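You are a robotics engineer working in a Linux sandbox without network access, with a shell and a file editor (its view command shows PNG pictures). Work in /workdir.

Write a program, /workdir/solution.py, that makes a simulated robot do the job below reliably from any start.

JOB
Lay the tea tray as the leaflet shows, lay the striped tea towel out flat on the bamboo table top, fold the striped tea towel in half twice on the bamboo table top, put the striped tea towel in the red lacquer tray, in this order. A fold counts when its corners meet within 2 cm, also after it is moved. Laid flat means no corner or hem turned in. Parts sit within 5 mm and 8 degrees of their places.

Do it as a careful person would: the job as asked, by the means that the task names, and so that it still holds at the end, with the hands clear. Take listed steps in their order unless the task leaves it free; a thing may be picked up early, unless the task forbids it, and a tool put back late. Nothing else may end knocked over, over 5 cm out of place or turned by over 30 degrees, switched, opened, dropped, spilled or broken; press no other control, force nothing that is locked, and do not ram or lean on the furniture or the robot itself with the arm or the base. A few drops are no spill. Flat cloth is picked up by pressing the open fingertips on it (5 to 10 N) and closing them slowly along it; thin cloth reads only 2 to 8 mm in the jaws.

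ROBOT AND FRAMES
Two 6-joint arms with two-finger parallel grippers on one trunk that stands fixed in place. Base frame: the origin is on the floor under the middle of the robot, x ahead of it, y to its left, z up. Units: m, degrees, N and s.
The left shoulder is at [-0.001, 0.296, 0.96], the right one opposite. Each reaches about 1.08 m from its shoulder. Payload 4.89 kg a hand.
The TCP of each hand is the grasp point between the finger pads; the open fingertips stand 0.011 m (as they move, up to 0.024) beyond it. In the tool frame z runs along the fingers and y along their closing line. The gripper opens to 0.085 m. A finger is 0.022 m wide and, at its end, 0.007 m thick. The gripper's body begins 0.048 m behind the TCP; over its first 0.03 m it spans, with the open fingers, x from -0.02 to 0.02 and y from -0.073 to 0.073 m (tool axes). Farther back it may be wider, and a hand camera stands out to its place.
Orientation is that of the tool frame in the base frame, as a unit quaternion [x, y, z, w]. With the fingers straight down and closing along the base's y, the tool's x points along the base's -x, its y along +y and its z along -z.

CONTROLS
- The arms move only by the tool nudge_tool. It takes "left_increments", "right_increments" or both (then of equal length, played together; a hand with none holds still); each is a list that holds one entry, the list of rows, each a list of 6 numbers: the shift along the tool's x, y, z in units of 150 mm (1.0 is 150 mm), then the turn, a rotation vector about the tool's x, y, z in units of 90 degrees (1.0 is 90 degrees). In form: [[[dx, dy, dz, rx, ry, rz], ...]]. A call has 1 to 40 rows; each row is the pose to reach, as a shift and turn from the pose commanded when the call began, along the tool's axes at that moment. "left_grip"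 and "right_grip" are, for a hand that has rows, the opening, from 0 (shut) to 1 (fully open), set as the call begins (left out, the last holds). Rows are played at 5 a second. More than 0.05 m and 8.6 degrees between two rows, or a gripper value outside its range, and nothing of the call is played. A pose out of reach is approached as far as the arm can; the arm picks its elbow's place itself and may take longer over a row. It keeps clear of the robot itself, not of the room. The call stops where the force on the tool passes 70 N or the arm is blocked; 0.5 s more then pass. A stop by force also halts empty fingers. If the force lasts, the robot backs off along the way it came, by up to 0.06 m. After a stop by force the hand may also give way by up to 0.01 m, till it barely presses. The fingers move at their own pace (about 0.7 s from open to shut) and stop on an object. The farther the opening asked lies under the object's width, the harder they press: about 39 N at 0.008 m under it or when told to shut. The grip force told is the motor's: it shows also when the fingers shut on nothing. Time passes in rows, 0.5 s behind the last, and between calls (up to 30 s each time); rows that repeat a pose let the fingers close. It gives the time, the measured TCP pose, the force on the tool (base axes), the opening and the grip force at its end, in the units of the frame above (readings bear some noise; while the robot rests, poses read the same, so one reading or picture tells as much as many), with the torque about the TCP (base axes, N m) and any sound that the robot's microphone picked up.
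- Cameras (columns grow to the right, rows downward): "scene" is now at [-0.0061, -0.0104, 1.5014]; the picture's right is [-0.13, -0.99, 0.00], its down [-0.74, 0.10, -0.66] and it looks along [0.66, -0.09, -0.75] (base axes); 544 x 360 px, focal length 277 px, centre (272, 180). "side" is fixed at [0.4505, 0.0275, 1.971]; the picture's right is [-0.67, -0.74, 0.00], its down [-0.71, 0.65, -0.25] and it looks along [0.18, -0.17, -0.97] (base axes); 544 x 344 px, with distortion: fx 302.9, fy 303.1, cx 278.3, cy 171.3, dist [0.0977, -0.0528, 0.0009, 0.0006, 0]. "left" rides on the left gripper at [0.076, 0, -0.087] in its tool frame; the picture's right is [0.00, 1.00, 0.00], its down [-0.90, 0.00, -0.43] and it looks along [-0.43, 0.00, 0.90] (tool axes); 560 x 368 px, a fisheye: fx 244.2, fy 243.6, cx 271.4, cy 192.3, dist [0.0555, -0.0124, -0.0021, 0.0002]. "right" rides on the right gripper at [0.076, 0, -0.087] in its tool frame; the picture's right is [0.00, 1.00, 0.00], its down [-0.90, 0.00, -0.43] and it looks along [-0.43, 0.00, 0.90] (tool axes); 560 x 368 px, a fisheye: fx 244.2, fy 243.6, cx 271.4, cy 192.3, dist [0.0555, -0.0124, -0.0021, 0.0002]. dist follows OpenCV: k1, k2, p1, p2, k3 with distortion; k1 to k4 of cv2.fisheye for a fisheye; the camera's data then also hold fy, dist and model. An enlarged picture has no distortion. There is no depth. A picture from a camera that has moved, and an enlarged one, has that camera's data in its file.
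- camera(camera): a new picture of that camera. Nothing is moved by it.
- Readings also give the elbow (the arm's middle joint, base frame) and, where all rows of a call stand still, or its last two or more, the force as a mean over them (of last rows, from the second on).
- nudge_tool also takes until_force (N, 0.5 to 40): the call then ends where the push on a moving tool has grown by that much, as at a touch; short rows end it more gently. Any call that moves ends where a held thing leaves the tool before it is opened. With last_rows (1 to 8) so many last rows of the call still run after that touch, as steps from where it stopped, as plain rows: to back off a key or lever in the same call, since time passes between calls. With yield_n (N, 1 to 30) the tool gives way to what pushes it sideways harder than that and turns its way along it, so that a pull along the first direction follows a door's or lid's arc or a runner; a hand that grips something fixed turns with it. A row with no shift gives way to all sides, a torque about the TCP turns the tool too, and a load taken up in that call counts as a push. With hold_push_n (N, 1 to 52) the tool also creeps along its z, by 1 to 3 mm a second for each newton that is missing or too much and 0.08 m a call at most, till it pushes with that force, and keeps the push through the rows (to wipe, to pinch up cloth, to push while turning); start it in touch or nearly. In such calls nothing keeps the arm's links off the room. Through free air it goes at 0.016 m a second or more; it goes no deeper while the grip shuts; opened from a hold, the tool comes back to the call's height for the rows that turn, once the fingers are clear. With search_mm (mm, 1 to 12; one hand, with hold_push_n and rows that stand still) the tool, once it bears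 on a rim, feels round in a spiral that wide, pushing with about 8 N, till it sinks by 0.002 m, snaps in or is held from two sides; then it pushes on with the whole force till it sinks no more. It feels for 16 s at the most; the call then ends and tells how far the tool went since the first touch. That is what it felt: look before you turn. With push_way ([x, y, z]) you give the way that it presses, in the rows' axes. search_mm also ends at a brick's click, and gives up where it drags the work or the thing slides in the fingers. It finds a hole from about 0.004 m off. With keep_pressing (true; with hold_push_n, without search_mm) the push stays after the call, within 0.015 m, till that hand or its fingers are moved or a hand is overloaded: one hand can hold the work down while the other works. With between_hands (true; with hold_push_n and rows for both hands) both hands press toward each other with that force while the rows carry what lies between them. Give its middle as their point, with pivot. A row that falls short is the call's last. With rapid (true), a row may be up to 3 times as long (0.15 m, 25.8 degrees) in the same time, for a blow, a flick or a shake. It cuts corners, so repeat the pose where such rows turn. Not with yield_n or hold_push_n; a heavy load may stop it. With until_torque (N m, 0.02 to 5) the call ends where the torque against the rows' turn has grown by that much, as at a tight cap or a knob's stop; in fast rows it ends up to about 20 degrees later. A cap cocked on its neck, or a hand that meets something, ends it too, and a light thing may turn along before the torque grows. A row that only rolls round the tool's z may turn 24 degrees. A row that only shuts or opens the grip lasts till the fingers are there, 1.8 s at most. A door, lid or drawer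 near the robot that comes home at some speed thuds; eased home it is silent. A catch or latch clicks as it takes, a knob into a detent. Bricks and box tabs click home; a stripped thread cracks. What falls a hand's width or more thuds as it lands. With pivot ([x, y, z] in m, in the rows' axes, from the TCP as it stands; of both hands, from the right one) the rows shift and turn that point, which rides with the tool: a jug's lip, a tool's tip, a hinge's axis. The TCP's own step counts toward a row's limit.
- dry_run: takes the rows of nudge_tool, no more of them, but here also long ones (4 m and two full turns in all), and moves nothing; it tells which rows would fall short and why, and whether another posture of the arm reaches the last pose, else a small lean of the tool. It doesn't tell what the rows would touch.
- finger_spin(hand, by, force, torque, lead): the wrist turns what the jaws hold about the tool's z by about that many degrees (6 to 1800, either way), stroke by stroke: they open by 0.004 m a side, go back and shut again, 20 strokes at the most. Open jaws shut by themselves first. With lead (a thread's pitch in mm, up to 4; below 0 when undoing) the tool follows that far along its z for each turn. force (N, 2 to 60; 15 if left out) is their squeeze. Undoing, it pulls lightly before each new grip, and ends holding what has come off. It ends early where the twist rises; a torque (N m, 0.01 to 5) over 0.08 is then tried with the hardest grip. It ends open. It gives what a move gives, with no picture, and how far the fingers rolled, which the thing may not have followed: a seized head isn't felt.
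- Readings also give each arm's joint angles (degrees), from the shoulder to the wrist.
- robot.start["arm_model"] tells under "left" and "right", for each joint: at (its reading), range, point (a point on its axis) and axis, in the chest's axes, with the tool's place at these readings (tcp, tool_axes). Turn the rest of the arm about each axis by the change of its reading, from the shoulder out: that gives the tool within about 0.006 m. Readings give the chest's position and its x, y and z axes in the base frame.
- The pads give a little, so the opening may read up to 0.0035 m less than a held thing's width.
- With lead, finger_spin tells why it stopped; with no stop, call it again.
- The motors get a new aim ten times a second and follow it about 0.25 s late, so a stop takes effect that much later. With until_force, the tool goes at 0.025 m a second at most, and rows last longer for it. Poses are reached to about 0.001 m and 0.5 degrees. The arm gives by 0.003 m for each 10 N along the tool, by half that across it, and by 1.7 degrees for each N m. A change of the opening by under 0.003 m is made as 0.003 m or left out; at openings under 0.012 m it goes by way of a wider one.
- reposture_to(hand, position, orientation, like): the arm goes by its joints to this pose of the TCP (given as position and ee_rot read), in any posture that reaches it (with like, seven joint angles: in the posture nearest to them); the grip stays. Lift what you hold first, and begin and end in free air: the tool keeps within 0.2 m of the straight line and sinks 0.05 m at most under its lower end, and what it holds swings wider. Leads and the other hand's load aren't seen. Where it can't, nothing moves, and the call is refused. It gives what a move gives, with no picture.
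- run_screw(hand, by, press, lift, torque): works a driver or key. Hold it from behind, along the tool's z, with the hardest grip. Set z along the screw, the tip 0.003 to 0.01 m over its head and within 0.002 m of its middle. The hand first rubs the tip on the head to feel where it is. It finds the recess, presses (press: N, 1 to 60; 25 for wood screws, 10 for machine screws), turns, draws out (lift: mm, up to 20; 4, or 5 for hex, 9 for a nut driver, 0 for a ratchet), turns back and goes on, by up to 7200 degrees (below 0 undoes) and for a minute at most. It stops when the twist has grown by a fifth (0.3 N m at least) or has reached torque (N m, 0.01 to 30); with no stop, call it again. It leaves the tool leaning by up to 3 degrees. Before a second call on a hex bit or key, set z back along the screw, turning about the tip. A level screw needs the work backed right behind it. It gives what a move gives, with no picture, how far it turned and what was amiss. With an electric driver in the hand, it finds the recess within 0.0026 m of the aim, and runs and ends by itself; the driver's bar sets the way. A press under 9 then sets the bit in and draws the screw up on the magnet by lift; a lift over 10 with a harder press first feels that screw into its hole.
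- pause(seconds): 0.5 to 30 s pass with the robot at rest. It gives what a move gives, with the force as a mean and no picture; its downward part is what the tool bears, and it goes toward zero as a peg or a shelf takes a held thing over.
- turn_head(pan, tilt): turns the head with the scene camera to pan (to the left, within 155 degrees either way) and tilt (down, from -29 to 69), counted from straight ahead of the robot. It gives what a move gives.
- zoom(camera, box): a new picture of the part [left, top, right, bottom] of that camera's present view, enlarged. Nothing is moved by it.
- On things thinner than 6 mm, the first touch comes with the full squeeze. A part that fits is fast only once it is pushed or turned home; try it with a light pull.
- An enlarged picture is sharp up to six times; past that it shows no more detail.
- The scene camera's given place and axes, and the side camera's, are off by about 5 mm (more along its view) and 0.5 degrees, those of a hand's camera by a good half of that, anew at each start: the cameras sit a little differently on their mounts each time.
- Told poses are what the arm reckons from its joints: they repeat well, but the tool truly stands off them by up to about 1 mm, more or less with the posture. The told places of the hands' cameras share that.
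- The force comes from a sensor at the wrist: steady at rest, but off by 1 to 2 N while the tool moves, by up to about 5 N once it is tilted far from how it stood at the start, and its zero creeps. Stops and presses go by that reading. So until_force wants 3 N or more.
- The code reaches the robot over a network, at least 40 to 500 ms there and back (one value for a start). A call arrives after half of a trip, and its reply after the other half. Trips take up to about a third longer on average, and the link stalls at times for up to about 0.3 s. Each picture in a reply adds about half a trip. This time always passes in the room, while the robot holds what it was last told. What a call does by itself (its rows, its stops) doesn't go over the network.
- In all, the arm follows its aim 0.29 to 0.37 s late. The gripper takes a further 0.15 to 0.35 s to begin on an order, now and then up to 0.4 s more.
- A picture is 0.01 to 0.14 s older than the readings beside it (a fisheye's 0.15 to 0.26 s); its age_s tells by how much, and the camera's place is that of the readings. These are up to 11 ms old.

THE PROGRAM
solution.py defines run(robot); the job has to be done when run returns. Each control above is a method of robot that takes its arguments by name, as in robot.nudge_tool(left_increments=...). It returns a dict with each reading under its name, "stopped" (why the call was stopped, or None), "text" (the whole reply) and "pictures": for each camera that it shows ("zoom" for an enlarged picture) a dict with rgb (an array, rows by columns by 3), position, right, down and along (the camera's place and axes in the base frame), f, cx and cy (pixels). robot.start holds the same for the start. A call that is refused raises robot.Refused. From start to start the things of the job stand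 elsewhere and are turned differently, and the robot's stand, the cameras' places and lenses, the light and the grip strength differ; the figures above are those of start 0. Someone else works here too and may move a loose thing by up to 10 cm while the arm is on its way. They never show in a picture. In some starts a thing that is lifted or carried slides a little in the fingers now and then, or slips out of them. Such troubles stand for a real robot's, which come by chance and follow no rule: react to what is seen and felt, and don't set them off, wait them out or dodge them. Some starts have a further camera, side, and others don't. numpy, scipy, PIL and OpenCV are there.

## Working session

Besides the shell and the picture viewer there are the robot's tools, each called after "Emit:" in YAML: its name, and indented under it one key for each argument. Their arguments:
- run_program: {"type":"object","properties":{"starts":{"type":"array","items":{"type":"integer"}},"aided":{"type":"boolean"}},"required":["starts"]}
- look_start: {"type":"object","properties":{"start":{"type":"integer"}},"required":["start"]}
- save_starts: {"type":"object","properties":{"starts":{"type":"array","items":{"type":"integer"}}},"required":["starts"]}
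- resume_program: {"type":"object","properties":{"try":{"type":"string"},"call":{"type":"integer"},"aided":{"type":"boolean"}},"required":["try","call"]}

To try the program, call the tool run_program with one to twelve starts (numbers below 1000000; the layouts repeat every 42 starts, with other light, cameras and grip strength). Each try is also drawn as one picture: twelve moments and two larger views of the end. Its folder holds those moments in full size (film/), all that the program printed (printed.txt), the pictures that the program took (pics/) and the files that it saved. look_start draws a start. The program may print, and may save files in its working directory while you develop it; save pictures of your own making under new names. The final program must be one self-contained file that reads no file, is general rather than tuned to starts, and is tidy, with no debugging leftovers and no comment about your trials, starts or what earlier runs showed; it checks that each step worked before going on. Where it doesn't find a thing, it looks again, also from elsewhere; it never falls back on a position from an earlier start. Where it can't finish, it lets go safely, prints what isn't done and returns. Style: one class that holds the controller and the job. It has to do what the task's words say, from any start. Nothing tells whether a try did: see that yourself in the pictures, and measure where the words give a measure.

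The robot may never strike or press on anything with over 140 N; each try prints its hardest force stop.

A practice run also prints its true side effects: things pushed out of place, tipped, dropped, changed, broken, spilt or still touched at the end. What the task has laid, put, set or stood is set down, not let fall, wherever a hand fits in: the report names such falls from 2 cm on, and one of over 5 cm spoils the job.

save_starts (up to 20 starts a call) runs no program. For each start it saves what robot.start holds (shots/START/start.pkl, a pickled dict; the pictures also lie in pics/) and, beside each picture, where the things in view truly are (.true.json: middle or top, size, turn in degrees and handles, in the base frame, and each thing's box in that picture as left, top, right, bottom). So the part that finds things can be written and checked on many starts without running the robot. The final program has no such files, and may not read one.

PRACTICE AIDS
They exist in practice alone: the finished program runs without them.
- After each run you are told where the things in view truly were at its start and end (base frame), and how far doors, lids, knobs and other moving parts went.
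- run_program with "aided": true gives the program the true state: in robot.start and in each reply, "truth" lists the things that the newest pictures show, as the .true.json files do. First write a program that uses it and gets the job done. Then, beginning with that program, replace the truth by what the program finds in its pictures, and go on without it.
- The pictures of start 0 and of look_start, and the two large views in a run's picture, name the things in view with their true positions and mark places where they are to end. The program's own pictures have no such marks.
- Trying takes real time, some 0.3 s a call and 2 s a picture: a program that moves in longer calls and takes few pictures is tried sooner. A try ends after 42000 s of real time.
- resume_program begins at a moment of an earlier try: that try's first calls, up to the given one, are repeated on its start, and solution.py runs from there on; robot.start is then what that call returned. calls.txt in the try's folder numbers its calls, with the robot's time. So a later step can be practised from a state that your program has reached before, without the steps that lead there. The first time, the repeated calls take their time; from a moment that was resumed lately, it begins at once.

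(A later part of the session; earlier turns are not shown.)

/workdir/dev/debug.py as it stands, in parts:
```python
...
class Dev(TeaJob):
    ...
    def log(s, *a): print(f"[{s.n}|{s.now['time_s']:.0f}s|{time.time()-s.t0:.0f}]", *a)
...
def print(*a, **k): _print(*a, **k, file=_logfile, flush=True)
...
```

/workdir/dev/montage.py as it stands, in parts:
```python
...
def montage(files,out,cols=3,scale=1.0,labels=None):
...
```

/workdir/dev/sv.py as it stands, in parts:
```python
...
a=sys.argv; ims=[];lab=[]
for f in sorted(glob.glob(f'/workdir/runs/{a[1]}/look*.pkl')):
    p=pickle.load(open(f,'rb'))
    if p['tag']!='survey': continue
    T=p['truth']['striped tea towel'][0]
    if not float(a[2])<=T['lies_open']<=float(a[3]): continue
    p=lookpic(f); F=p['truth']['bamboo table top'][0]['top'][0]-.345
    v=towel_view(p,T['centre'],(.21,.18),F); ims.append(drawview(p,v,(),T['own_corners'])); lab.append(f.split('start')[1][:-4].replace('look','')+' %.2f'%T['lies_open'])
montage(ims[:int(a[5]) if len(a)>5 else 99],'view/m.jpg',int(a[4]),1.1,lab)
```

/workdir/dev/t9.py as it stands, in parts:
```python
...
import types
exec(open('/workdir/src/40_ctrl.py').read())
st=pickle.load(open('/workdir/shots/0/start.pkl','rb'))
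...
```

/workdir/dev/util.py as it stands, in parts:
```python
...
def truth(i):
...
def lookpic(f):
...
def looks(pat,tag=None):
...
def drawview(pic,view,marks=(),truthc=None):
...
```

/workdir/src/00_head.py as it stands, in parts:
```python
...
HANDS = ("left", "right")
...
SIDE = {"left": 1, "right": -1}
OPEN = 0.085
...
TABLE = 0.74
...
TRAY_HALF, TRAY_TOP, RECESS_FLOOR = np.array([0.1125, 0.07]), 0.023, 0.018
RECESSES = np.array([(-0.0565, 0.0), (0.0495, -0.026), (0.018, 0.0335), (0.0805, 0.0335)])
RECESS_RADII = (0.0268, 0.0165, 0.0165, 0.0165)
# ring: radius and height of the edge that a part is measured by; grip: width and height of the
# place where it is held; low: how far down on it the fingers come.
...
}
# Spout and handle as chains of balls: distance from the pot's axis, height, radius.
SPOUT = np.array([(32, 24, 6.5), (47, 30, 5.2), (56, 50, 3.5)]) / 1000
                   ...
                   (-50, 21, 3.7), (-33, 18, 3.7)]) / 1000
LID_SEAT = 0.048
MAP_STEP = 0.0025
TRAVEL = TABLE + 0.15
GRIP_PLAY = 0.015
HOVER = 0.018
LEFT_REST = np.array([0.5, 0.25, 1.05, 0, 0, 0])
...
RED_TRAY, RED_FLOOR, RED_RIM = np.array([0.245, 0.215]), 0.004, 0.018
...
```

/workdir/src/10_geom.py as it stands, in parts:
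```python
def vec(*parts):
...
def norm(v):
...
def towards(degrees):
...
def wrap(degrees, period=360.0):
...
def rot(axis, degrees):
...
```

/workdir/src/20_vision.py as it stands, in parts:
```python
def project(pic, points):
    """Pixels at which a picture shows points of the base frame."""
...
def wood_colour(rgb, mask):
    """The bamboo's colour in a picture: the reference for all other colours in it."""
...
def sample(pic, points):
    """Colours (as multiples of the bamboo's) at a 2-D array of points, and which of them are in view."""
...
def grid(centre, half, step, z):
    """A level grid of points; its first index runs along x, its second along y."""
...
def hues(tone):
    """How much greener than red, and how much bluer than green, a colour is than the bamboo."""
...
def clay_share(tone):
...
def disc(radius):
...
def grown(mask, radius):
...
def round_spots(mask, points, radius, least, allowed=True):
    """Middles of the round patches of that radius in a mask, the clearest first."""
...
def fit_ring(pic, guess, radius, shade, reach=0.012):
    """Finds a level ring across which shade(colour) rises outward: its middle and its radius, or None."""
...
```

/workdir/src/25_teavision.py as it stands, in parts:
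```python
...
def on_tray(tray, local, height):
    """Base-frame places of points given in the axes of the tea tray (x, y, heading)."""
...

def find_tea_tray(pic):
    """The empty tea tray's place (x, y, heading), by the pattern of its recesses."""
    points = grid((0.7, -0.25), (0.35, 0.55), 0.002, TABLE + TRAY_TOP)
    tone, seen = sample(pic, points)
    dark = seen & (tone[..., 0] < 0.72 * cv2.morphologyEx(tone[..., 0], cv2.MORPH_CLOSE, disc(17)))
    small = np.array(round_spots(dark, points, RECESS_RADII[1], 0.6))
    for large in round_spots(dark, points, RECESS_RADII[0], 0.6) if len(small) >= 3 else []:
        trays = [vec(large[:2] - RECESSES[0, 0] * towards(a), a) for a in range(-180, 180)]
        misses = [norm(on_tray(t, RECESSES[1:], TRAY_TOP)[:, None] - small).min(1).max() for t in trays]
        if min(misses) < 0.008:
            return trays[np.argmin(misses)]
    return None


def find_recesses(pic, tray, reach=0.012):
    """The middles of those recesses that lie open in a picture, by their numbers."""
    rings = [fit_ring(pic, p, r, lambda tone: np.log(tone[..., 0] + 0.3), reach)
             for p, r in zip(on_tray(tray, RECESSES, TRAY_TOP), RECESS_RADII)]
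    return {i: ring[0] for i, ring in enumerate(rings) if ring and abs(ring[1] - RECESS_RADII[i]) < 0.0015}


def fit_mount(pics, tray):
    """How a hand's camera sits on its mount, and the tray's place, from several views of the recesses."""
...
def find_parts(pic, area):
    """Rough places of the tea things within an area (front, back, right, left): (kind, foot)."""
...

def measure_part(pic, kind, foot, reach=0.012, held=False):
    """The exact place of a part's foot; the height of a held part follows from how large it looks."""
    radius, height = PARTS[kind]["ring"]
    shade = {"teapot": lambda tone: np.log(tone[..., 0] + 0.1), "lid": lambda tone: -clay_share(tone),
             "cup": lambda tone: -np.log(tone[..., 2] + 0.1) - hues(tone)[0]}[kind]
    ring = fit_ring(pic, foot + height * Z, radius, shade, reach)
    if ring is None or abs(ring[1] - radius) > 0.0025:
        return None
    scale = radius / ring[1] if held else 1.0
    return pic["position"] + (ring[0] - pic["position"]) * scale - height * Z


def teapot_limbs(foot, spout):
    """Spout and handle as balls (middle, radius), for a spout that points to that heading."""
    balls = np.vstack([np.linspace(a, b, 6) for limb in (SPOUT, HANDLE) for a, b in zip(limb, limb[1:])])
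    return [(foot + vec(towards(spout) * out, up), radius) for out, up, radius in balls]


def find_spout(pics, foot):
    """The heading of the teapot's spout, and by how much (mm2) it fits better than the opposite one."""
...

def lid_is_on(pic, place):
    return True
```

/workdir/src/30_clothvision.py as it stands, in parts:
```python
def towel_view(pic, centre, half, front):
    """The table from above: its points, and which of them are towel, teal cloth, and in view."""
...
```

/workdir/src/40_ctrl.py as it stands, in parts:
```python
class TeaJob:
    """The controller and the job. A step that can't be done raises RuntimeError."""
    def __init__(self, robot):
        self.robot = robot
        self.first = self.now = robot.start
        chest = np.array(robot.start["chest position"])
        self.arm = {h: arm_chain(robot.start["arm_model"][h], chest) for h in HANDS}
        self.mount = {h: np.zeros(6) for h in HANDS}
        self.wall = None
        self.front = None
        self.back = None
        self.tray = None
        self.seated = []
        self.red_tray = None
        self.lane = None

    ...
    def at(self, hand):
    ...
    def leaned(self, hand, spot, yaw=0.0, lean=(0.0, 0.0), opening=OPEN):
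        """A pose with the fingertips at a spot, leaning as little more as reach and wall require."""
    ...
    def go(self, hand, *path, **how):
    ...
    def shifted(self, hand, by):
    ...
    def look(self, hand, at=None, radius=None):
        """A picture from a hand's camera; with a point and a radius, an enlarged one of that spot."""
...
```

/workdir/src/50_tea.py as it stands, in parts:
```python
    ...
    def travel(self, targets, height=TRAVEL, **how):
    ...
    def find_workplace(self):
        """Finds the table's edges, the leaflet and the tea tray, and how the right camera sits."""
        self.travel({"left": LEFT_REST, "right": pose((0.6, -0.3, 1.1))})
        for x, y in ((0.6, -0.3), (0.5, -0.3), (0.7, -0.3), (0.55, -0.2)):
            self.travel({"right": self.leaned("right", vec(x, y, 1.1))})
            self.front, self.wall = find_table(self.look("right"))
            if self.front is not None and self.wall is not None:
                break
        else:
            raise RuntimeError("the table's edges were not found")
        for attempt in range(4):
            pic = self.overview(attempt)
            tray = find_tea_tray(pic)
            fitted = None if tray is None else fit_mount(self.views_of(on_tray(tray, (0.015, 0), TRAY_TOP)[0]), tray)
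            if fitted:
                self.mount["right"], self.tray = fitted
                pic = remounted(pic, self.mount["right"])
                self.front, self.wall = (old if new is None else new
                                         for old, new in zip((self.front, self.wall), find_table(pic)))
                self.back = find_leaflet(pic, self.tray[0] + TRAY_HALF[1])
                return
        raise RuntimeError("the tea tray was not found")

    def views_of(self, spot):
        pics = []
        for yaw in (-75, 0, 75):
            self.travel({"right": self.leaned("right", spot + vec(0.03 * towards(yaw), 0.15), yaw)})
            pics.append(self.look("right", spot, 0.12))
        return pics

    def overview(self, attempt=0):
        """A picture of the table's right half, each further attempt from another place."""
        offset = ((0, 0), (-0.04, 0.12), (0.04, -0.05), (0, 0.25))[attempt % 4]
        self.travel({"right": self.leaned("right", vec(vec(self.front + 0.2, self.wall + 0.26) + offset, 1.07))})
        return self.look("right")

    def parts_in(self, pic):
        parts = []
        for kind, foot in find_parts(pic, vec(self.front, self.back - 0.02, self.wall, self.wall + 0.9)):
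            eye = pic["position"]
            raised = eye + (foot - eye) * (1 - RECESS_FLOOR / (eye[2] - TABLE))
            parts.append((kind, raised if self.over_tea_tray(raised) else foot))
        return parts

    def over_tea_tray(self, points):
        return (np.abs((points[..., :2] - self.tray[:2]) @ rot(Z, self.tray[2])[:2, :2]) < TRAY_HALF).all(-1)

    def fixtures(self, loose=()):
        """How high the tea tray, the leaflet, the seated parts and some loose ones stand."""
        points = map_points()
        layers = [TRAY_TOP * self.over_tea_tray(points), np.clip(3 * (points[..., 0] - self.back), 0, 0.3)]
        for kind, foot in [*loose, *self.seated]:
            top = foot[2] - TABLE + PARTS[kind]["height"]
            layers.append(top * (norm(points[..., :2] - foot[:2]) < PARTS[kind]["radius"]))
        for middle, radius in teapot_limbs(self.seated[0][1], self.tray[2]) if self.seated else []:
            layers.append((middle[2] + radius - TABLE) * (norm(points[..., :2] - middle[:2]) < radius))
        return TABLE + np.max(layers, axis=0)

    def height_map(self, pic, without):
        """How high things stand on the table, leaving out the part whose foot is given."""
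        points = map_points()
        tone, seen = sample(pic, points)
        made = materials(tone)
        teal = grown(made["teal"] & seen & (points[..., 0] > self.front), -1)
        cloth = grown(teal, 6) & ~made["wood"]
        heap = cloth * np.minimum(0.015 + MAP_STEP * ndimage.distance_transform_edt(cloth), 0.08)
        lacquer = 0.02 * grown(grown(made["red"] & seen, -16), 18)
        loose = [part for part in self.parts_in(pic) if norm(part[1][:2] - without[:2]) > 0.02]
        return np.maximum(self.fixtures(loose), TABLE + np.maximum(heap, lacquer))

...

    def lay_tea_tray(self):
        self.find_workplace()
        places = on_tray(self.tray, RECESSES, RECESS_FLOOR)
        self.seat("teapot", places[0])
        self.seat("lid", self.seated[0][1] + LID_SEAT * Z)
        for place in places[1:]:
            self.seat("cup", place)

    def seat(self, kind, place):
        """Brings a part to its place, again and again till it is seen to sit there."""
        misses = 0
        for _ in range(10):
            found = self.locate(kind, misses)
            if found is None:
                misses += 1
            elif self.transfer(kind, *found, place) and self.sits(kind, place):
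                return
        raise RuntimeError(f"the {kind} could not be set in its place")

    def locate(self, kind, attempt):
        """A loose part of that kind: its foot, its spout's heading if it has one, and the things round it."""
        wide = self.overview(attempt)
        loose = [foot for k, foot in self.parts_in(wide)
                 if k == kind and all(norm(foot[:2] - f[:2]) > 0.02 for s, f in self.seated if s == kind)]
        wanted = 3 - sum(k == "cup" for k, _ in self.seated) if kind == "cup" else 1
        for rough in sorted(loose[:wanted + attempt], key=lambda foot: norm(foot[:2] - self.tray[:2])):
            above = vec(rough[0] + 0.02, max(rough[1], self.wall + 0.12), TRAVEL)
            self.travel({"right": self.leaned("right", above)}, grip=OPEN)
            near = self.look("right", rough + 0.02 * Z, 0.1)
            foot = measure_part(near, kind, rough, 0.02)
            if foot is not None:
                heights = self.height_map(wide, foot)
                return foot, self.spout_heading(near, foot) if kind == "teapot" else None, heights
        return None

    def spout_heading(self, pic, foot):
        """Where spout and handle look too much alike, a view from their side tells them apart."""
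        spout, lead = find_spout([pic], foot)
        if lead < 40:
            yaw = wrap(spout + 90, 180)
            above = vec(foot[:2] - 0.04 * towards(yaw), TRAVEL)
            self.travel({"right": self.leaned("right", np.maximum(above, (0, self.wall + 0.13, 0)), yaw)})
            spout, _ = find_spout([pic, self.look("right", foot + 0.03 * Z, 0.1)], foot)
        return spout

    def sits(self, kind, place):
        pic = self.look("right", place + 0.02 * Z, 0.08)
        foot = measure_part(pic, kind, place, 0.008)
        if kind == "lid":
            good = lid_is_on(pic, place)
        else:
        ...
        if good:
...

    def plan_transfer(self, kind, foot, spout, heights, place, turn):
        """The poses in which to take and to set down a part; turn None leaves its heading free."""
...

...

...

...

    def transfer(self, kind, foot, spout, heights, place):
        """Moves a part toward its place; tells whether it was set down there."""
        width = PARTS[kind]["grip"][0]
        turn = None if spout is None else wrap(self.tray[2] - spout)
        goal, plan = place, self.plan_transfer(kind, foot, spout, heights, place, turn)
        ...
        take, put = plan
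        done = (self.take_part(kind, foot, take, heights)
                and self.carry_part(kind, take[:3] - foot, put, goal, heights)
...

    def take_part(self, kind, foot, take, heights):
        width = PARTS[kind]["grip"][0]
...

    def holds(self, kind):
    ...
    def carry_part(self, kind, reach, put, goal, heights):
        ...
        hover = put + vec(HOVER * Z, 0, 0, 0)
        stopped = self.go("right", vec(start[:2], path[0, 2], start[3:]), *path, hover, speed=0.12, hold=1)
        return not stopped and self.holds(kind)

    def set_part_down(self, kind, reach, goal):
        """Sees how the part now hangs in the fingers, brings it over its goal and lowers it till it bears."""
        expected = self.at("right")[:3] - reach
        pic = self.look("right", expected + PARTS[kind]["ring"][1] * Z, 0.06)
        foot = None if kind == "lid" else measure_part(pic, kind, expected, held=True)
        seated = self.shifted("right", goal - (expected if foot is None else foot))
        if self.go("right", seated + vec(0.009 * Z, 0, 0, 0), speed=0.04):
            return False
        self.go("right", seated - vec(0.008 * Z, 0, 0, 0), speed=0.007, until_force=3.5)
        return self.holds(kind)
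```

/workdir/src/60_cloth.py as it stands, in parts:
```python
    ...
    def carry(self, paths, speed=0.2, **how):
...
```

```bash
cd /workdir && cat > dev/t17.py <<'E'
exec(open('/workdir/dev/util.py').read())
def find_knob(pic, foot, reach=0.015):
    step, top = 0.0004, foot + 0.0265 * Z
    points = grid(top, reach + 0.011, step, top[2])
    tone, seen = sample(pic, points)
    gx, gy = np.gradient(cv2.GaussianBlur(np.log(tone.sum(-1)), (0, 0), 1.0))
    edges = ((gx + 1j * gy) * grown(seen, -2)) ** 2
    edges /= np.abs(edges) + np.percentile(np.abs(edges), 85) + 1e-12
    x, y = np.mgrid[-25:26, -25:26] * step
    band = np.abs(np.hypot(x, y) - 0.0062) < 0.0017
    kernel = band * np.exp(2j * np.arctan2(y, x)) / band.sum()
    votes = cv2.filter2D(edges.real, -1, kernel.real) + cv2.filter2D(edges.imag, -1, kernel.imag)
    votes *= norm(points - top) < reach
    return vec(points.reshape(-1, 3)[votes.argmax(), :2], foot[2]), votes.max()
for d in sorted(glob.glob('/workdir/runs/012*')):
    for f in sorted(glob.glob(d+'/look0[0-5]*.pkl')):
        p=pickle.load(open(f,'rb'))
        if p['tag'] not in('locate','take_part','sits') or p.get('model')=='fisheye': continue
        T=p['truth']['clay teapot'][0]; L=p['truth']['teapot lid'][0]; tr=vec(L['centre'][:2],L['foot_top_z'][0]); tp=vec(T['centre'][:2],T['foot_top_z'][0]+.048)
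        on=norm(tp-tr)<.01
        for name,t in (('ON' if on else 'lid',tr),('pot',tp))[:2-on]:
            if norm((p['position']-t)[:2])>.12 or norm(project(p,t)-(p['cx'],p['cy']))>150: continue
            p=lookpic(f); k,v=find_knob(p,t); a=measure_part(p,'lid',t)
            print(name,d[-4:],f[-7:-4],p['tag'][:6],np.round((k-t)[:2]*1000,1),round(v,2),None if a is None else np.round((a-t)[:2]*1000,1))
E
python3 dev/t17.py | sort | column -c 200
```

```text
bash: column: command not found
```

```bash
cd /workdir && python3 dev/t17.py | sort | paste - -
```

```text
ON art0 043 sits [ 0.4 -0.8] 0.44 None	ON art1 043 sits [0.  1.2] 0.39 [-0.1  2.3]
ON art5 058 sits [-0.4 -0.8] 0.39 None	ON art8 043 sits [0.4 0.8] 0.37 None
ON rt13 043 sits [2. 0.] 0.38 None	ON rt21 043 sits [0.8 1.6] 0.35 [1.  0.5]
ON rt24 043 sits [0.8 0.4] 0.37 None	lid art0 031 locate [0.8 0. ] 0.38 [ 0.6 -0. ]
lid art0 033 take_p [0. 0.] 0.48 [0.5 0.8]	lid art1 033 take_p [0.4 0.8] 0.43 [-0.   1.9]
lid art5 048 take_p [-0.8 -0.8] 0.44 [-0.7 -0.8]	lid rt13 033 take_p [2.8 0.4] 0.38 [2.3 0.4]
lid rt21 033 take_p [0.8 1.2] 0.42 [1.1 1.3]	lid rt24 031 locate [ 1.6 -0.4] 0.46 [ 1.8 -0.6]
lid rt24 033 take_p [0.8 1.6] 0.44 [0.7 1.9]	pot art0 015 locate [-14.   -5.2] 0.17 [0.9 0.8]
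pot art0 017 take_p [-6.8  7.2] 0.21 None	pot art0 027 sits [-4.8  9.2] 0.18 None
pot art1 015 locate [-4.8 -4. ] 0.15 None	pot art1 027 sits [-12.4   4. ] 0.15 None
pot art5 015 locate [  2.4 -11.2] 0.18 None	pot art5 017 take_p [-14.8  -2.4] 0.2 [ 0.2 -0.5]
pot art5 030 locate [ 4.  -8.8] 0.18 None	pot art5 032 take_p [-12.   0.] 0.19 None
pot art5 042 sits [-9.2  5.2] 0.21 None	pot art8 015 locate [7.6 6. ] 0.19 None
pot art8 017 take_p [-8.8  2. ] 0.21 None	pot art8 027 sits [-8.4  4. ] 0.21 None
pot rt13 015 locate [-12.4  -6.8] 0.21 None	pot rt13 017 take_p [-9.6  2.8] 0.21 None
pot rt13 027 sits [-7.2  7.6] 0.2 None	pot rt17 017 locate [-14.   -2.8] 0.19 [1.2 0.2]
pot rt17 019 take_p [-7.2  7.2] 0.24 None	pot rt17 029 locate [-14.4  -3.2] 0.17 [ 1.  -0.4]
pot rt17 031 take_p [-12.4  -4.8] 0.18 None	pot rt17 037 locate [-14.4  -3.6] 0.16 [ 1.2 -0.5]
pot rt17 039 take_p [-12.8  -4.4] 0.17 None	pot rt17 049 sits [  6.  -13.2] 0.17 None
pot rt17 053 locate [-14.4  -3.2] 0.18 [0.9 0.1]	pot rt17 055 take_p [-11.6  -7.2] 0.16 None
pot rt21 015 locate [ 1.2 -8. ] 0.18 None	pot rt21 017 take_p [-8.4  4. ] 0.21 None
pot rt21 027 sits [-11.2   6. ] 0.18 [0.6 6.6]	pot rt24 015 locate [ 5.6 -3.6] 0.17 None
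pot rt24 017 take_p [-9.6  4.4] 0.21 None	pot rt24 027 sits [-7.6  7.2] 0.21 None
```

```bash
cd /workdir && python3 - <<'E'
import re
def sub(f,a,b,new):
    s=open(f).read(); i=s.index(a); j=s.index(b,i) if b else len(s); open(f,'w').write(s[:i]+new+s[j:])
def rep(f,a,b):
    s=open(f).read(); assert s.count(a)==1,(a,s.count(a)); open(f,'w').write(s.replace(a,b))
open('dev/ed.py','w').write('''def sub(f,a,b,new):
    f='/workdir/src/'+f; s=open(f).read(); i=s.index(a); j=s.index(b,i) if b else len(s); open(f,'w').write(s[:i]+new+s[j:])
def rep(f,a,b):
    f='/workdir/src/'+f; s=open(f).read(); assert s.count(a)==1,(a,s.count(a)); open(f,'w').write(s.replace(a,b))
''')
exec(open('dev/ed.py').read())
rep('00_head.py','LID_SEAT = 0.048\n','''LID_SEAT = 0.048
# The leaflet's order: each part with its recess and its height over the table.
PLACES = (("teapot", 0, RECESS_FLOOR), ("lid", 0, RECESS_FLOOR + LID_SEAT),
          ("cup", 1, RECESS_FLOOR), ("cup", 2, RECESS_FLOOR), ("cup", 3, RECESS_FLOOR))
''')
sub('00_head.py','# ring: radius','# Spout and','''# ring: radius and height of the edge that a part is measured by; grip: width and height of the place
# where it is held; low: how far down on it the fingers come; play: the room it has in its seat.
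PARTS = {
    "teapot": {"radius": 0.033, "height": 0.055, "ring": (0.0204, 0.055), "grip": (0.066, 0.030),
               "low": 0.013, "play": 0.004},
    "lid": {"radius": 0.0245, "height": 0.028, "ring": (0.0248, 0.007), "grip": (0.0146, 0.025),
            "low": 0.015, "play": 0.002},
    "cup": {"radius": 0.025, "height": 0.033, "ring": (0.0252, 0.033), "grip": (0.049, 0.032),
            "low": 0.013, "play": 0.003},
}
''')
f='25_teavision.py'
sub(f,'def find_tea_tray','def find_recesses','''def place_of(tray, slot):
    _, recess, height = PLACES[slot]
    return on_tray(tray, RECESSES[recess], height)[0]


def raised(pic, foot, height):
    """Where a part stands that is seen at a foot on the table, if in truth it stands that much higher."""
    eye = pic["position"]
    return vec(foot[:2] + (eye - foot)[:2] * height / (eye[2] - TABLE - 0.03), TABLE + height)


def find_tea_tray(pic, parts=(), was=None):
    """The tea tray's rough place (x, y, heading), by the pattern of its recesses and of the parts in them."""
    points = grid((0.7, -0.25), (0.35, 0.55), 0.002, TABLE + TRAY_TOP)
    tone, seen = sample(pic, points)
    dark = seen & (tone[..., 0] < 0.72 * cv2.morphologyEx(tone[..., 0], cv2.MORPH_CLOSE, disc(17)))
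    large, small = (np.reshape(round_spots(dark, points, RECESS_RADII[cups], 0.6) + [
        raised(pic, foot, RECESS_FLOOR) for kind, foot in parts if (kind == "cup") == cups], (-1, 3))[:, :2]
        for cups in (0, 1))
    spots, best = (large, small, small, small), (0.03, None)
    for angle in range(-180, 180) if was is None else was[2] + np.arange(-50, 51):
        pattern = RECESSES @ rot(Z, angle)[:2, :2].T
        for middle in np.vstack([small - pattern[1], small - pattern[2]]):
            offsets = [min(s - middle - p, key=norm, default=np.ones(2)) for s, p in zip(spots, pattern)]
            hits = [offset for offset in offsets if norm(offset) < 0.01]
            if len(hits) == 4 or len(hits) == 3 and was is not None and norm(middle - was[:2]) < 0.12:
                cost = norm(hits - np.mean(hits, axis=0)).sum() + 0.02 * (4 - len(hits))
                best = min(best, (cost, vec(middle + np.mean(hits, axis=0), angle)), key=lambda b: b[0])
    return best[1]


def fit_tray(tray, marks):
    """The tray's place that best fits some measured middles, given by the numbers of their recesses."""
    def misses(v):
        return np.ravel([(on_tray(v, RECESSES[i], 0)[0] - mark)[:2] for i, mark in marks.items()])

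    return optimize.least_squares(misses, tray, x_scale=(0.001, 0.001, 1)).x


def tray_shift(tray, other):
    return norm(on_tray(tray, RECESSES, 0) - on_tray(other, RECESSES, 0)).max()


''')
sub(f,'def measure_part','def teapot_limbs','''def find_knob(pic, foot, reach):
    """The exact place of the lid's foot, by the round edges of its knob, or None."""
    step, top = 0.0004, foot + 0.0265 * Z
    points = grid(top, 0.026, step, top[2])
    tone, seen = sample(pic, points)
    gx, gy = np.gradient(cv2.GaussianBlur(np.log(tone.sum(-1)), (0, 0), 1.0))
    edges = ((gx + 1j * gy) * grown(seen, -2)) ** 2
    edges /= np.abs(edges) + np.percentile(np.abs(edges), 85) + 1e-12
    x, y = np.mgrid[-25:26, -25:26] * step
    band = np.abs(np.hypot(x, y) - 0.0062) < 0.0017
    kernel = band * np.exp(2j * np.arctan2(y, x)) / band.sum()
    votes = cv2.filter2D(edges.real, -1, kernel.real) + cv2.filter2D(edges.imag, -1, kernel.imag)
    votes *= norm(points - top) < reach
    return vec(points.reshape(-1, 3)[votes.argmax(), :2], foot[2]) if votes.max() > 0.28 else None


def measure_part(pic, kind, foot, reach=0.012, held=False):
    """The exact place of a part's foot; the height of a held part follows from how large it looks."""
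    if kind == "lid" and foot[2] > TABLE + LID_SEAT:
        return find_knob(pic, foot, reach)
    radius, height = PARTS[kind]["ring"]
    shade = {"teapot": lambda tone: np.log(tone[..., 0] + 0.1), "lid": lambda tone: -clay_share(tone),
             "cup": lambda tone: -np.log(tone[..., 2] + 0.1) - hues(tone)[0]}[kind]
    ring = fit_ring(pic, foot + height * Z, radius, shade, reach)
    if ring is None or abs(ring[1] - radius) > 0.0025:
        return None
    scale = radius / ring[1] if held else 1.0
    return pic["position"] + (ring[0] - pic["position"]) * scale - height * Z


''')
sub(f,'\n\ndef lid_is_on',None,'')
rep('40_ctrl.py','self.seated = []','self.seated = {}')
f='50_tea.py'
sub(f,'            fitted = None if','            if fitted:','''            views = [] if tray is None else [self.view_tray(tray, yaw) for yaw in (-75, 0, 75)]
            fitted = views and fit_mount(views, tray)
''')
sub(f,'    def views_of','    def overview','''    def view_tray(self, tray, yaw):
        spot = on_tray(tray, (0.015, 0), TRAY_TOP)[0]
        self.travel({"right": self.leaned("right", spot + vec(0.03 * towards(yaw), 0.15), yaw)}, grip=OPEN)
        return self.look("right", spot, 0.12)

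''')
rep(f,'+ offset, 1.07))})','+ offset, 1.07))},\n                    grip=OPEN)')
sub(f,'    def parts_in','    def over_tea_tray','''    def sightings(self, pic):
        return find_parts(pic, vec(self.front, self.back - 0.02, self.wall, self.wall + 0.9))

    def loose_parts(self, pic):
        """The parts that aren't seated, each with its foot on the table, on the tray or in a recess."""
        parts = []
        for kind, foot in self.sightings(pic):
            sunk = raised(pic, foot, RECESS_FLOOR)
            if norm(on_tray(self.tray, RECESSES, RECESS_FLOOR) - sunk).min() < 0.006:
                foot = sunk
            elif self.over_tea_tray(sunk):
                foot = raised(pic, foot, TRAY_TOP)
            if all(norm((foot - seat)[:2]) > 0.02 for seat in self.seated.values()):
                parts.append((kind, foot))
        return parts

''')
rep(f,'[*loose, *self.seated]','[*loose, *((PLACES[slot][0], foot) for slot, foot in self.seated.items())]')
rep(f,'teapot_limbs(self.seated[0][1], self.tray[2]) if self.seated else []','teapot_limbs(self.seated[0], self.tray[2]) if 0 in self.seated else []')
rep(f,'self.parts_in(pic) if','self.loose_parts(pic) if')
sub(f,'    def lay_tea_tray','    def spout_heading','''    def lay_tea_tray(self):
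        """Brings each part to its place, again and again till it is seen to sit there."""
        misses = 0
        for _ in range(30):
            wide = self.overview(misses // 2)
            rough = find_tea_tray(wide, self.sightings(wide), self.tray)
            if misses or rough is None or tray_shift(rough, self.tray) > 0.007:
                self.inspect_tray(self.tray if rough is None else rough)
            slot = min(set(range(len(PLACES))) - set(self.seated), default=None)
            if slot is None:
                return
            found = self.locate(slot, wide, misses)
            misses = 0 if found and self.transfer(slot, *found) and self.sits(slot) else misses + 1
            if misses > 8:
                break
        raise RuntimeError(f"the {PLACES[slot][0]} could not be set in its place")

    def inspect_tray(self, rough):
        """Measures anew where the tea tray stands, and which parts sit in their places on it."""
        pics = [self.view_tray(rough, yaw) for yaw in (-20, 60)]
        marks, recesses = {}, {}
        for pic in pics:
            recesses.update(find_recesses(pic, rough))
            for slot, (kind, recess, _) in enumerate(PLACES):
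                foot = measure_part(pic, kind, place_of(rough, slot), 0.008)
                if foot is not None:
                    marks[recess] = foot
        marks = recesses if len(recesses) > 1 else {**marks, **recesses}
        if len(marks) > 1 and tray_shift(fit_tray(rough, marks), self.tray) > (0.001 if marks is recesses else 0.004):
            self.tray = fit_tray(rough, marks)
        self.seated = {}
        for slot in range(len(PLACES)):
            any(self.sits(slot, pic) for pic in pics)

    def place(self, slot):
        return self.seated[0] + LID_SEAT * Z if slot == 1 and 0 in self.seated else place_of(self.tray, slot)

    def locate(self, slot, wide, attempt):
        """A loose part for a place: its foot, its spout's heading if it has one, and the things round it."""
        kind = PLACES[slot][0]
        wanted = sum(k == kind and s not in self.seated for s, (k, _, _) in enumerate(PLACES))
        loose = [foot for k, foot in self.loose_parts(wide) if k == kind][:wanted + attempt]
        for rough in sorted(loose, key=lambda foot: norm(foot[:2] - self.tray[:2])) + [self.place(slot)]:
            above = vec(rough[0] + 0.02, max(rough[1], self.wall + 0.12), TRAVEL)
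            self.travel({"right": self.leaned("right", above)}, grip=OPEN)
            near = self.look("right", rough + 0.02 * Z, 0.1)
            foot = measure_part(near, kind, rough, 0.02)
            if foot is not None:
                heights = self.height_map(wide, foot)
                return foot, self.spout_heading(near, foot) if kind == "teapot" else None, heights
        return None

''')
sub(f,'    def sits','    def plan_transfer','''    def sits(self, slot, pic=None):
        """Tells whether a part is seen in its place, and notes it."""
        kind, place = PLACES[slot][0], self.place(slot)
        pic = pic or self.look("right", place + 0.02 * Z, 0.08)
        foot = measure_part(pic, kind, place, 0.008)
        if foot is None and kind == "teapot":
            lid = find_knob(pic, place + LID_SEAT * Z, 0.008)
            foot = None if lid is None else lid - LID_SEAT * Z
        if foot is None or norm(foot - place) > (0.0042 if kind == "teapot" else 0.0036):
            return False
        if kind == "teapot" and abs(wrap(find_spout([pic], foot)[0] - self.tray[2], 180)) > 5.5:
            return False
        self.seated[slot] = foot
        return True

''')
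sub(f,'    def transfer','        turn = None if','''    def transfer(self, slot, foot, spout, heights):
        """Moves a part toward its place; tells whether it was set down there."""
        kind, place = PLACES[slot][0], self.place(slot)
        width = PARTS[kind]["grip"][0]
''')
rep(f,'self.take_part(kind, foot, take, heights)','self.take_part(kind, foot, take)')
rep(f,'def take_part(self, kind, foot, take, heights)','def take_part(self, kind, foot, take)')
rep(f,'hover, speed=0.12, hold=1)','hover, speed=0.055, hold=1)')
sub(f,'    def set_part_down',None,'''    def set_part_down(self, kind, reach, goal):
        """Sees whether the part has slid in the fingers, and lowers it till it is felt to sink into its seat."""
        foot = self.at("right")[:3] - reach
        if kind != "lid":
            seen = measure_part(self.look("right", foot + PARTS[kind]["ring"][1] * Z, 0.06), kind, foot, held=True)
            if seen is not None and norm(seen - foot) > 0.005:
                foot = seen
        seated = self.shifted("right", goal - foot)
        for side in (0, 1, -1, 0) if goal[2] > TABLE else (0,):
            aim = seated + vec(side * PARTS[kind]["play"] * towards(seated[3]), 0, 0, 0, 0)
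            over = max(self.at("right")[2], aim[2] + 0.012)
            self.go("right", *(vec(p[:2], over, p[3:]) for p in (self.at("right"), aim)), speed=0.03, hold=1)
            self.go("right", aim - vec(0.03 * Z, 0, 0, 0), speed=0.007, until_force=3.5)
            if not self.holds(kind) or self.at("right")[2] < aim[2] + 0.002:
                break
        return self.holds(kind)
''')
E
cat > dev/t18.py <<'E'
exec(open('/workdir/dev/util.py').read())
import time
for d in sorted(glob.glob('/workdir/runs/012*')):
    out=[]
    for f in sorted(glob.glob(d+'/look0*.pkl')):
        p=pickle.load(open(f,'rb'))
        if p.get('model')!='fisheye' or 'tea tray' not in p['truth']: continue
        p=lookpic(f); T=p['truth']['tea tray'][0]; tr=vec(T['centre'][:2],T['yaw']+180); tb=p['truth']['bamboo table top'][0]['top']; F,W=tb[0]-.345,tb[1]-.465
        parts=find_parts(p,vec(F,F+.39,W,W+.9)); t0=time.time()
        r=find_tea_tray(p,parts,vec(tb[0]-.05,tb[1]-.315,90)) if p['tag'] else find_tea_tray(p)
        out.append(None if r is None else round(1000*tray_shift(r,tr),1).item())
    print(d[-7:],out,round(time.time()-t0,2))
E
python3 dev/t18.py
```

```text
_start0 [2.3, 3.9, 3.5, 2.4, 2.6, 2.2, 4.3, 2.6] 1.94
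_start1 [3.9, 3.6, 1.2, 2.7, 2.7, 4.9, 4.9, 5.0] 1.32
start13 [0.9, 3.1, 4.8, 3.6, 2.8, 3.7, 4.3] 4.6
start17 [None, None, 1.2, 3.4, 5.0, 4.2, 4.8, 4.1, 4.3, 4.2, 3.7] 2.84
start21 [1.2, 0.3, 2.4, 1.3, 2.6, 1.3, 1.0, 2.3] 2.42
start24 [4.0, 4.6, 3.0, 4.0, 2.3, 2.3, 6.6, 4.0] 3.07
_start5 [6.1, 5.4, 5.0, 4.3, 4.4, 5.8, 5.0] 2.83
_start8 [3.6, 2.9, 2.6, 2.9, 2.2, 5.9, 8.6] 1.68
```

```bash
cd /workdir && python3 - <<'E'
exec(open('dev/ed.py').read())
sub('25_teavision.py','    spots, best = (large','def fit_tray','''    if len(large) == 0 or len(small) < 2:
        return None
    best = (0.03, None)
    for angle in range(-180, 180) if was is None else was[2] + np.arange(-50, 51):
        middles = [s - p for s, p in zip((large, small, small, small), RECESSES @ rot(Z, angle)[:2, :2].T)]
        for middle in middles[0]:
            hits = np.array([m[norm(m - middle).argmin()] for m in middles])
            hits = hits[norm(hits - middle) < 0.011]
            if len(hits) == 4 or len(hits) == 3 and was is not None and norm(middle - was[:2]) < 0.12:
                cost = norm(hits - hits.mean(0)).sum() + 0.02 * (4 - len(hits))
                best = min(best, (cost, vec(hits.mean(0), angle)), key=lambda b: b[0])
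    return best[1]


''')
rep('50_tea.py','tray_shift(rough, self.tray) > 0.007','tray_shift(rough, self.tray) > 0.009')
E
python3 dev/t18.py; python3 dev/sv.py '012*' 0 .3 6 200 ; cat > dev/t19.py <<'E'
exec(open('/workdir/dev/util.py').read())
ims=[];lab=[]
for d in sorted(glob.glob('/workdir/runs/'+sys.argv[1]+'*')):
  for f in sorted(glob.glob(d+'/look*.pkl')):
    p=pickle.load(open(f,'rb'))
    if p['tag']!='survey': continue
    T=p['truth']['striped tea towel'][0]
    p=lookpic(f); F=p['truth']['bamboo table top'][0]['top'][0]-.345
    v=towel_view(p,T['centre'],(.15,.2),F); ims.append(drawview(p,v,(),T['own_corners'])); lab.append(f.split('start')[1][:-4].replace('look','')+' %.2f'%T['lies_open']); break
montage(ims,'view/m.jpg',4,1.5,lab)
E
python3 dev/t19.py 01
```

```text
_start0 [2.3, 3.9, 3.5, 2.4, 2.6, 2.2, 4.3, 2.6] 0.36
_start1 [3.9, 3.6, 1.2, 2.7, 2.7, 4.9, 4.9, 5.0] 0.37
start13 [0.9, 3.1, 4.8, 3.6, 2.8, 3.7, 4.3] 0.5
start17 [None, None, 1.2, 3.4, 5.0, 4.2, None, None, None, None, None] 0.4
start21 [1.2, 0.3, 2.4, 1.3, 2.6, 1.3, 1.0, 2.3] 0.42
start24 [4.0, 4.6, 3.0, 4.0, 2.3, 2.3, 6.6, 4.0] 0.53
_start5 [6.1, 5.4, 5.0, 4.3, 4.4, 5.8, 5.8] 0.34
_start8 [3.6, 2.9, 2.6, 2.9, 2.2, 5.9, 8.6] 0.39
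```

View /workdir/view/m.jpg

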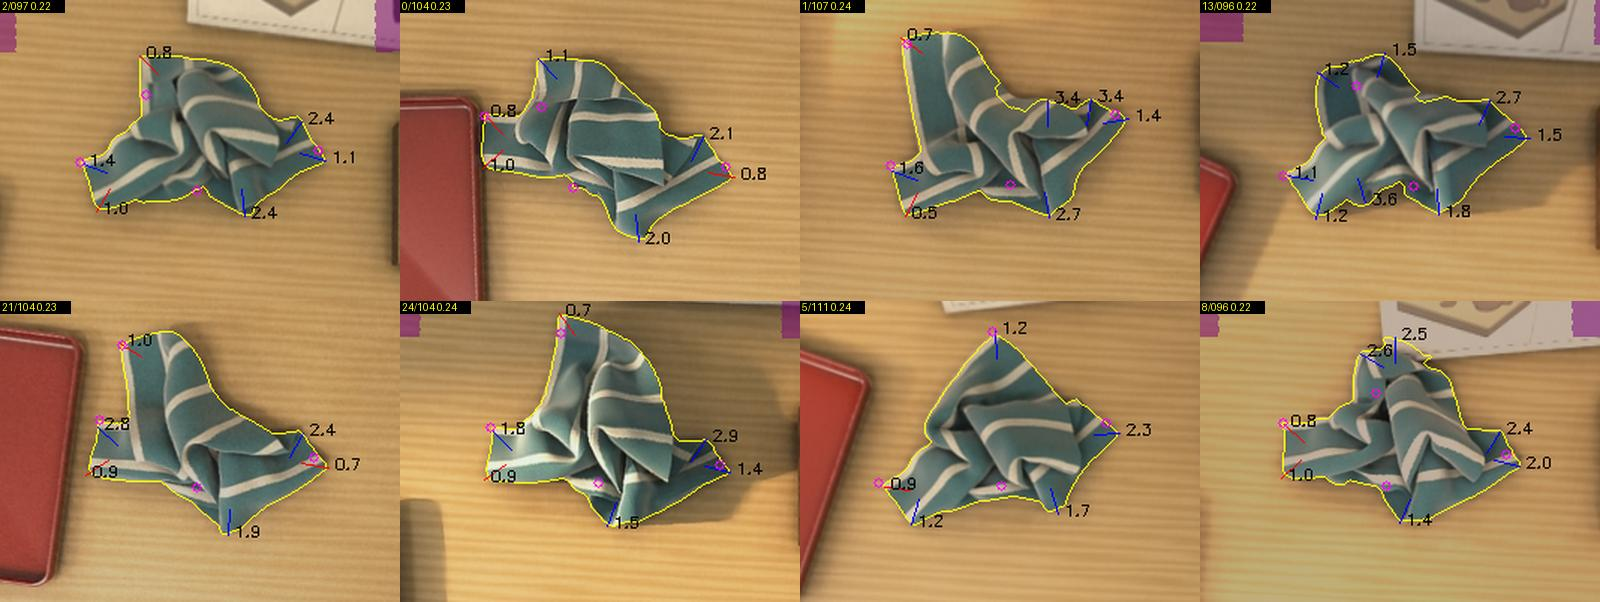

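```bash
cd /workdir && python3 - <<'E'
exec(open('dev/ed.py').read())
rep('25_teavision.py','''    if len(large) == 0 or len(small) < 2:
        return None
''','')
rep('25_teavision.py','''        for middle in middles[0]:
            hits = np.array([m[norm(m - middle).argmin()] for m in middles])''','''        for middle in np.vstack(middles[:2]):
            hits = np.array([m[norm(m - middle).argmin()] for m in middles if len(m)])''')
E
python3 dev/t18.py | grep 17; cat dev/t9.py; cat > dev/t20.py <<'E'
exec(open('/workdir/dev/util.py').read())
exec(''.join(open(f).read() for f in sorted(glob.glob('/workdir/src/[4-8]*.py'))))
import types
rows=[]
for i in range(32):
    st=pickle.load(open(f'shots/{i}/start.pkl','rb')); s=TeaJob(types.SimpleNamespace(start=st))
    T={t['name']:t for t in truth(i)}; tb=T['bamboo table top']['top']; s.front,s.wall=tb[0]-.345,tb[1]-.465
    r=T['red lacquer tray']; turn=r['yaw']+90
    edge=r['centre'][1]-np.abs(towards(90-turn))@RED_TRAY/2; lane=(s.wall+.2625+edge)/2
    out=[]
    for h in HANDS:
        best=None
        for x in np.arange(.3,.47,.01):
            try: p=s.leaned(h,vec(s.front+x,lane+SIDE[h]*.13,TABLE+.31),-90*SIDE[h],opening=0); best=(round(x,2).item(),round(norm(p[4:])))
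            except RuntimeError: break
        out.append(best)
    L=T['leaflet']
    rows.append((round(s.front,3),i,round(lane,3).item(),round(edge-s.wall-.2625,3).item(),out,'leaf',np.round(np.array(L['centre'][:2])-(s.front,lane),2).tolist(),L['size'],L['yaw']))
for r in sorted(rows): print(*r)
E
python3 dev/t20.py
```

```text
start17 [None, None, 1.2, 3.4, 5.0, 4.2, 4.8, 4.1, 4.3, 4.2, 3.7] 0.54
exec(open('/workdir/dev/util.py').read())
import types
exec(open('/workdir/src/40_ctrl.py').read())
st=pickle.load(open('/workdir/shots/0/start.pkl','rb'))
s=TeaJob(types.SimpleNamespace(start=st))
def balls(hand,p):
    arm=s.arm[hand]; seed=arm['at'].copy(); seed[-1]+=np.sign(arm["axis"][-1][2])*(p[3]-pose_of(arm["tcp"],arm["axes"])[3])
    j=inverse(arm,p,seed)
    if j is None: return None
    tcp,R,P,w=forward(arm,j); top=tcp-.242*R[:,2]
    ext=lambda a,b:a+.02*unit(a-b)
    segs=[(P[2],P[3],.05),(ext(P[3],P[4]),P[4],.047),(ext(P[4],top),top,.047),(ext(top,tcp),tcp-.1*R[:,2],.045)]
    B=[np.c_[np.linspace(a,b,10),np.full(10,r)] for a,b,r in segs]
    H=tcp+hand_hull(.045)@R.T
    return np.vstack(B+[np.c_[H,np.full(len(H),.003)]])
def gap(l,r):
    a,b=balls('left',l),balls('right',r)
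    if a is None: return 'L!'
    if b is None: return 'R!'
    return '%3.0f'%(1000*(norm(a[:,None,:3]-b[None,:,:3])-a[:,3:]-b[:,3]).min())+('w' if not s.possible('right',r,.045) else '')
def tp(x,y,z,yaw,tilt,roll=0): return pose((x,y,z),yaw,towards(yaw)*tilt+towards(yaw+90)*roll)
if __name__=='__main__':
  for F,W in ((.34,-.685),(.39,-.585),(.44,-.585),(.49,-.635),(.54,-.635),(.54,-.685)):
    s.wall=W; yc=W+.445; print('F,W',F,W)
    print(' far corners',[gap(tp(F+.345,yc+.127,.765,45,t),tp(F+.345,yc-.127,.765,-45,0)) for t in (0,20,40)],[gap(tp(F+.345,yc+.127,.765,0,t),tp(F+.345,yc-.127,.765,0,t)) for t in (0,10,20,30,40)],
          'over edge',[gap(tp(F-.06,yc+.127,z,45,0),tp(F-.06,yc-.127,z,-45,0)) for z in (.8,1.1)],
          'high far',[gap(pose((F+.36,yc+.127,1.1),-45,(t,0)),pose((F+.36,yc-.127,1.1),45,(t,0))) for t in (0,20,30,40,50,60)])
    print(' fold1',[[gap(tp(F+.04,yc+dy,z,0,t),tp(F+.33,yc+dy,z,0,0)) for t in (0,15,30)] for dy,z in ((0,.765),(-.08,.92),(.12,.765))],
          'rolled',[gap(tp(F+.04,yc+.12,.765,0,0,r),tp(F+.33,yc+.12,.765,0,0,r)) for r in (-30,-45)],[gap(tp(F+.04,yc-.07,.765,0,0,r),tp(F+.33,yc-.07,.765,0,0,r)) for r in (30,45)])
    print(' fold2',[[gap(tp(F+x,yc+.08,z,-90,a),tp(F+x,yc-.02,z,90,b)) for a,b in ((0,0),(10,10),(20,20),(30,10))] for x,z in ((.19,.765),(.27,.95),(.03,.765))])
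    print(' tray',[[gap(tp(F+x,W+.83,z,-90,a),tp(F+x,W+.73,z,90,b)) for a,b in ((0,0),(10,10),(20,20),(10,30))] for x,z in ((.42,.92),(.05,.765))])Traceback (most recent call last):
  File "/workdir/dev/t20.py", line 17, in <module>
    L=T['leaflet']
      ~^^^^^^^^^^^
KeyError: 'leaflet'
```

```bash
cd /workdir && sed -i "s/L=T\['leaflet'\]/L=T.get('leaflet',dict(centre=(0,0),size=0,yaw=0))/" dev/t20.py && python3 dev/t20.py | awk 'NR%2==0 || NR>22'
```

```text
Traceback (most recent call last):
  File "/workdir/dev/t20.py", line 7, in <module>
    T={t['name']:t for t in truth(i)}; tb=T['bamboo table top']['top']; s.front,s.wall=tb[0]-.345,tb[1]-.465
                                          ~^^^^^^^^^^^^^^^^^^^^
KeyError: 'bamboo table top'
```

```bash
cd /workdir && sed -i "s/tb=T\['bamboo table top'\]\['top'\]/tb=np.array(T['tea tray']['centre'][:2])+(.05,.315)/" dev/t20.py && python3 dev/t20.py | awk 'NR%3==0 || NR>20'
```

```text
Traceback (most recent call last):
  File "/workdir/dev/t20.py", line 7, in <module>
    T={t['name']:t for t in truth(i)}; tb=np.array(T['tea tray']['centre'][:2])+(.05,.315); s.front,s.wall=tb[0]-.345,tb[1]-.465
                                                   ~^^^^^^^^^^^^
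KeyError: 'tea tray'
```

```bash
cd /workdir && python3 - <<'E'
s=open('dev/t20.py').read()
s=s.replace("; tb=np.array(T['tea tray']","\n    if 'tea tray' not in T or 'red lacquer tray' not in T: continue\n    tb=np.array(T['tea tray']")
open('dev/t20.py','w').write(s)
E
python3 dev/t20.py
```

```text
0.339 21 -0.239 0.368 [(0.46, 15), (0.46, 0)] leaf [0.5, -0.09] [0.42, 0.193, 0.265] -84.0
0.389 13 -0.198 0.349 [(0.46, 20), (0.46, 0)] leaf [-0.39, 0.2] 0 0
0.389 24 -0.127 0.391 [(0.46, 15), (0.46, 0)] leaf [-0.39, 0.13] 0 0
0.389 29 -0.169 0.408 [(0.46, 20), (0.46, 0)] leaf [-0.39, 0.17] 0 0
0.439 1 -0.115 0.416 [(0.46, 20), (0.46, 5)] leaf [-0.44, 0.11] 0 0
0.439 2 -0.128 0.389 [(0.46, 20), (0.46, 5)] leaf [-0.44, 0.13] 0 0
0.439 4 -0.12 0.405 [(0.46, 20), (0.46, 5)] leaf [-0.44, 0.12] 0 0
0.439 7 -0.127 0.39 [(0.46, 20), (0.46, 5)] leaf [-0.44, 0.13] 0 0
0.439 9 -0.124 0.397 [(0.46, 20), (0.46, 5)] leaf [-0.44, 0.12] 0 0
0.439 10 -0.122 0.402 [(0.46, 20), (0.46, 5)] leaf [-0.44, 0.12] 0 0
0.439 11 -0.139 0.368 [(0.46, 25), (0.46, 5)] leaf [-0.44, 0.14] 0 0
0.439 12 -0.135 0.375 [(0.46, 25), (0.46, 5)] leaf [-0.44, 0.14] 0 0
0.439 15 -0.142 0.361 [(0.46, 25), (0.46, 5)] leaf [-0.44, 0.14] 0 0
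0.439 16 -0.119 0.408 [(0.46, 20), (0.46, 5)] leaf [-0.44, 0.12] 0 0
0.439 18 -0.191 0.363 [(0.46, 30), (0.46, 5)] leaf [-0.44, 0.19] 0 0
0.439 22 -0.133 0.379 [(0.46, 25), (0.46, 5)] leaf [-0.44, 0.13] 0 0
0.489 14 -0.187 0.371 [(0.46, 40), (0.46, 15)] leaf [-0.49, 0.19] 0 0
0.489 19 -0.177 0.392 [(0.46, 35), (0.46, 15)] leaf [-0.49, 0.18] 0 0
0.539 17 -0.179 0.388 [(0.46, 50), (0.46, 25)] leaf [-0.54, 0.18] 0 0
```

```bash
cd /workdir && cat > dev/t21.py <<'E'
exec(open('/workdir/dev/util.py').read())
for d in sorted(glob.glob('/workdir/runs/01[12]*')):
  A=[];B=[];C=[]
  for f in sorted(glob.glob(d+'/look*.pkl')):
    p=pickle.load(open(f,'rb'))
    if p['tag']!='survey': continue
    T=p['truth']['striped tea towel'][0]
    if T['lies_open']<.7: continue
    p=lookpic(f); F=p['truth']['bamboo table top'][0]['top'][0]-.345
    v=towel_view(p,T['centre'],(.21,.18),F); tone,seen=sample(p,v['points']); g,b=hues(tone)
    core=grown(grown(v['teal']&v['towel'],8),-8)
    H=np.dstack([g,b,g+b,tone[...,0]])
    A.append(H[grown(core,-3)&~grown(v['teal'],2)]); B.append(H[grown(core,20)&~grown(core,11)&(v['points'][...,0]>F+.01)&(v['points'][...,0]<F+.38)&seen]); C.append(H[grown(v['teal'],-2)&core])
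  if A:
    print(d[-7:],wood_colour(p['rgb'],p['mask']))
    for n,a,q in (('white',A,(3,50)),('wood',B,(50,99.5)),('teal',C,(1,50))): print('  ',n,np.percentile(np.vstack(a),q,axis=0).round(2).tolist())
E
python3 dev/t21.py
```

```text
Traceback (most recent call last):
  File "/workdir/dev/t21.py", line 15, in <module>
    print(d[-7:],wood_colour(p['rgb'],p['mask']))
                             ~^^^^^^^
KeyError: 'rgb'
```

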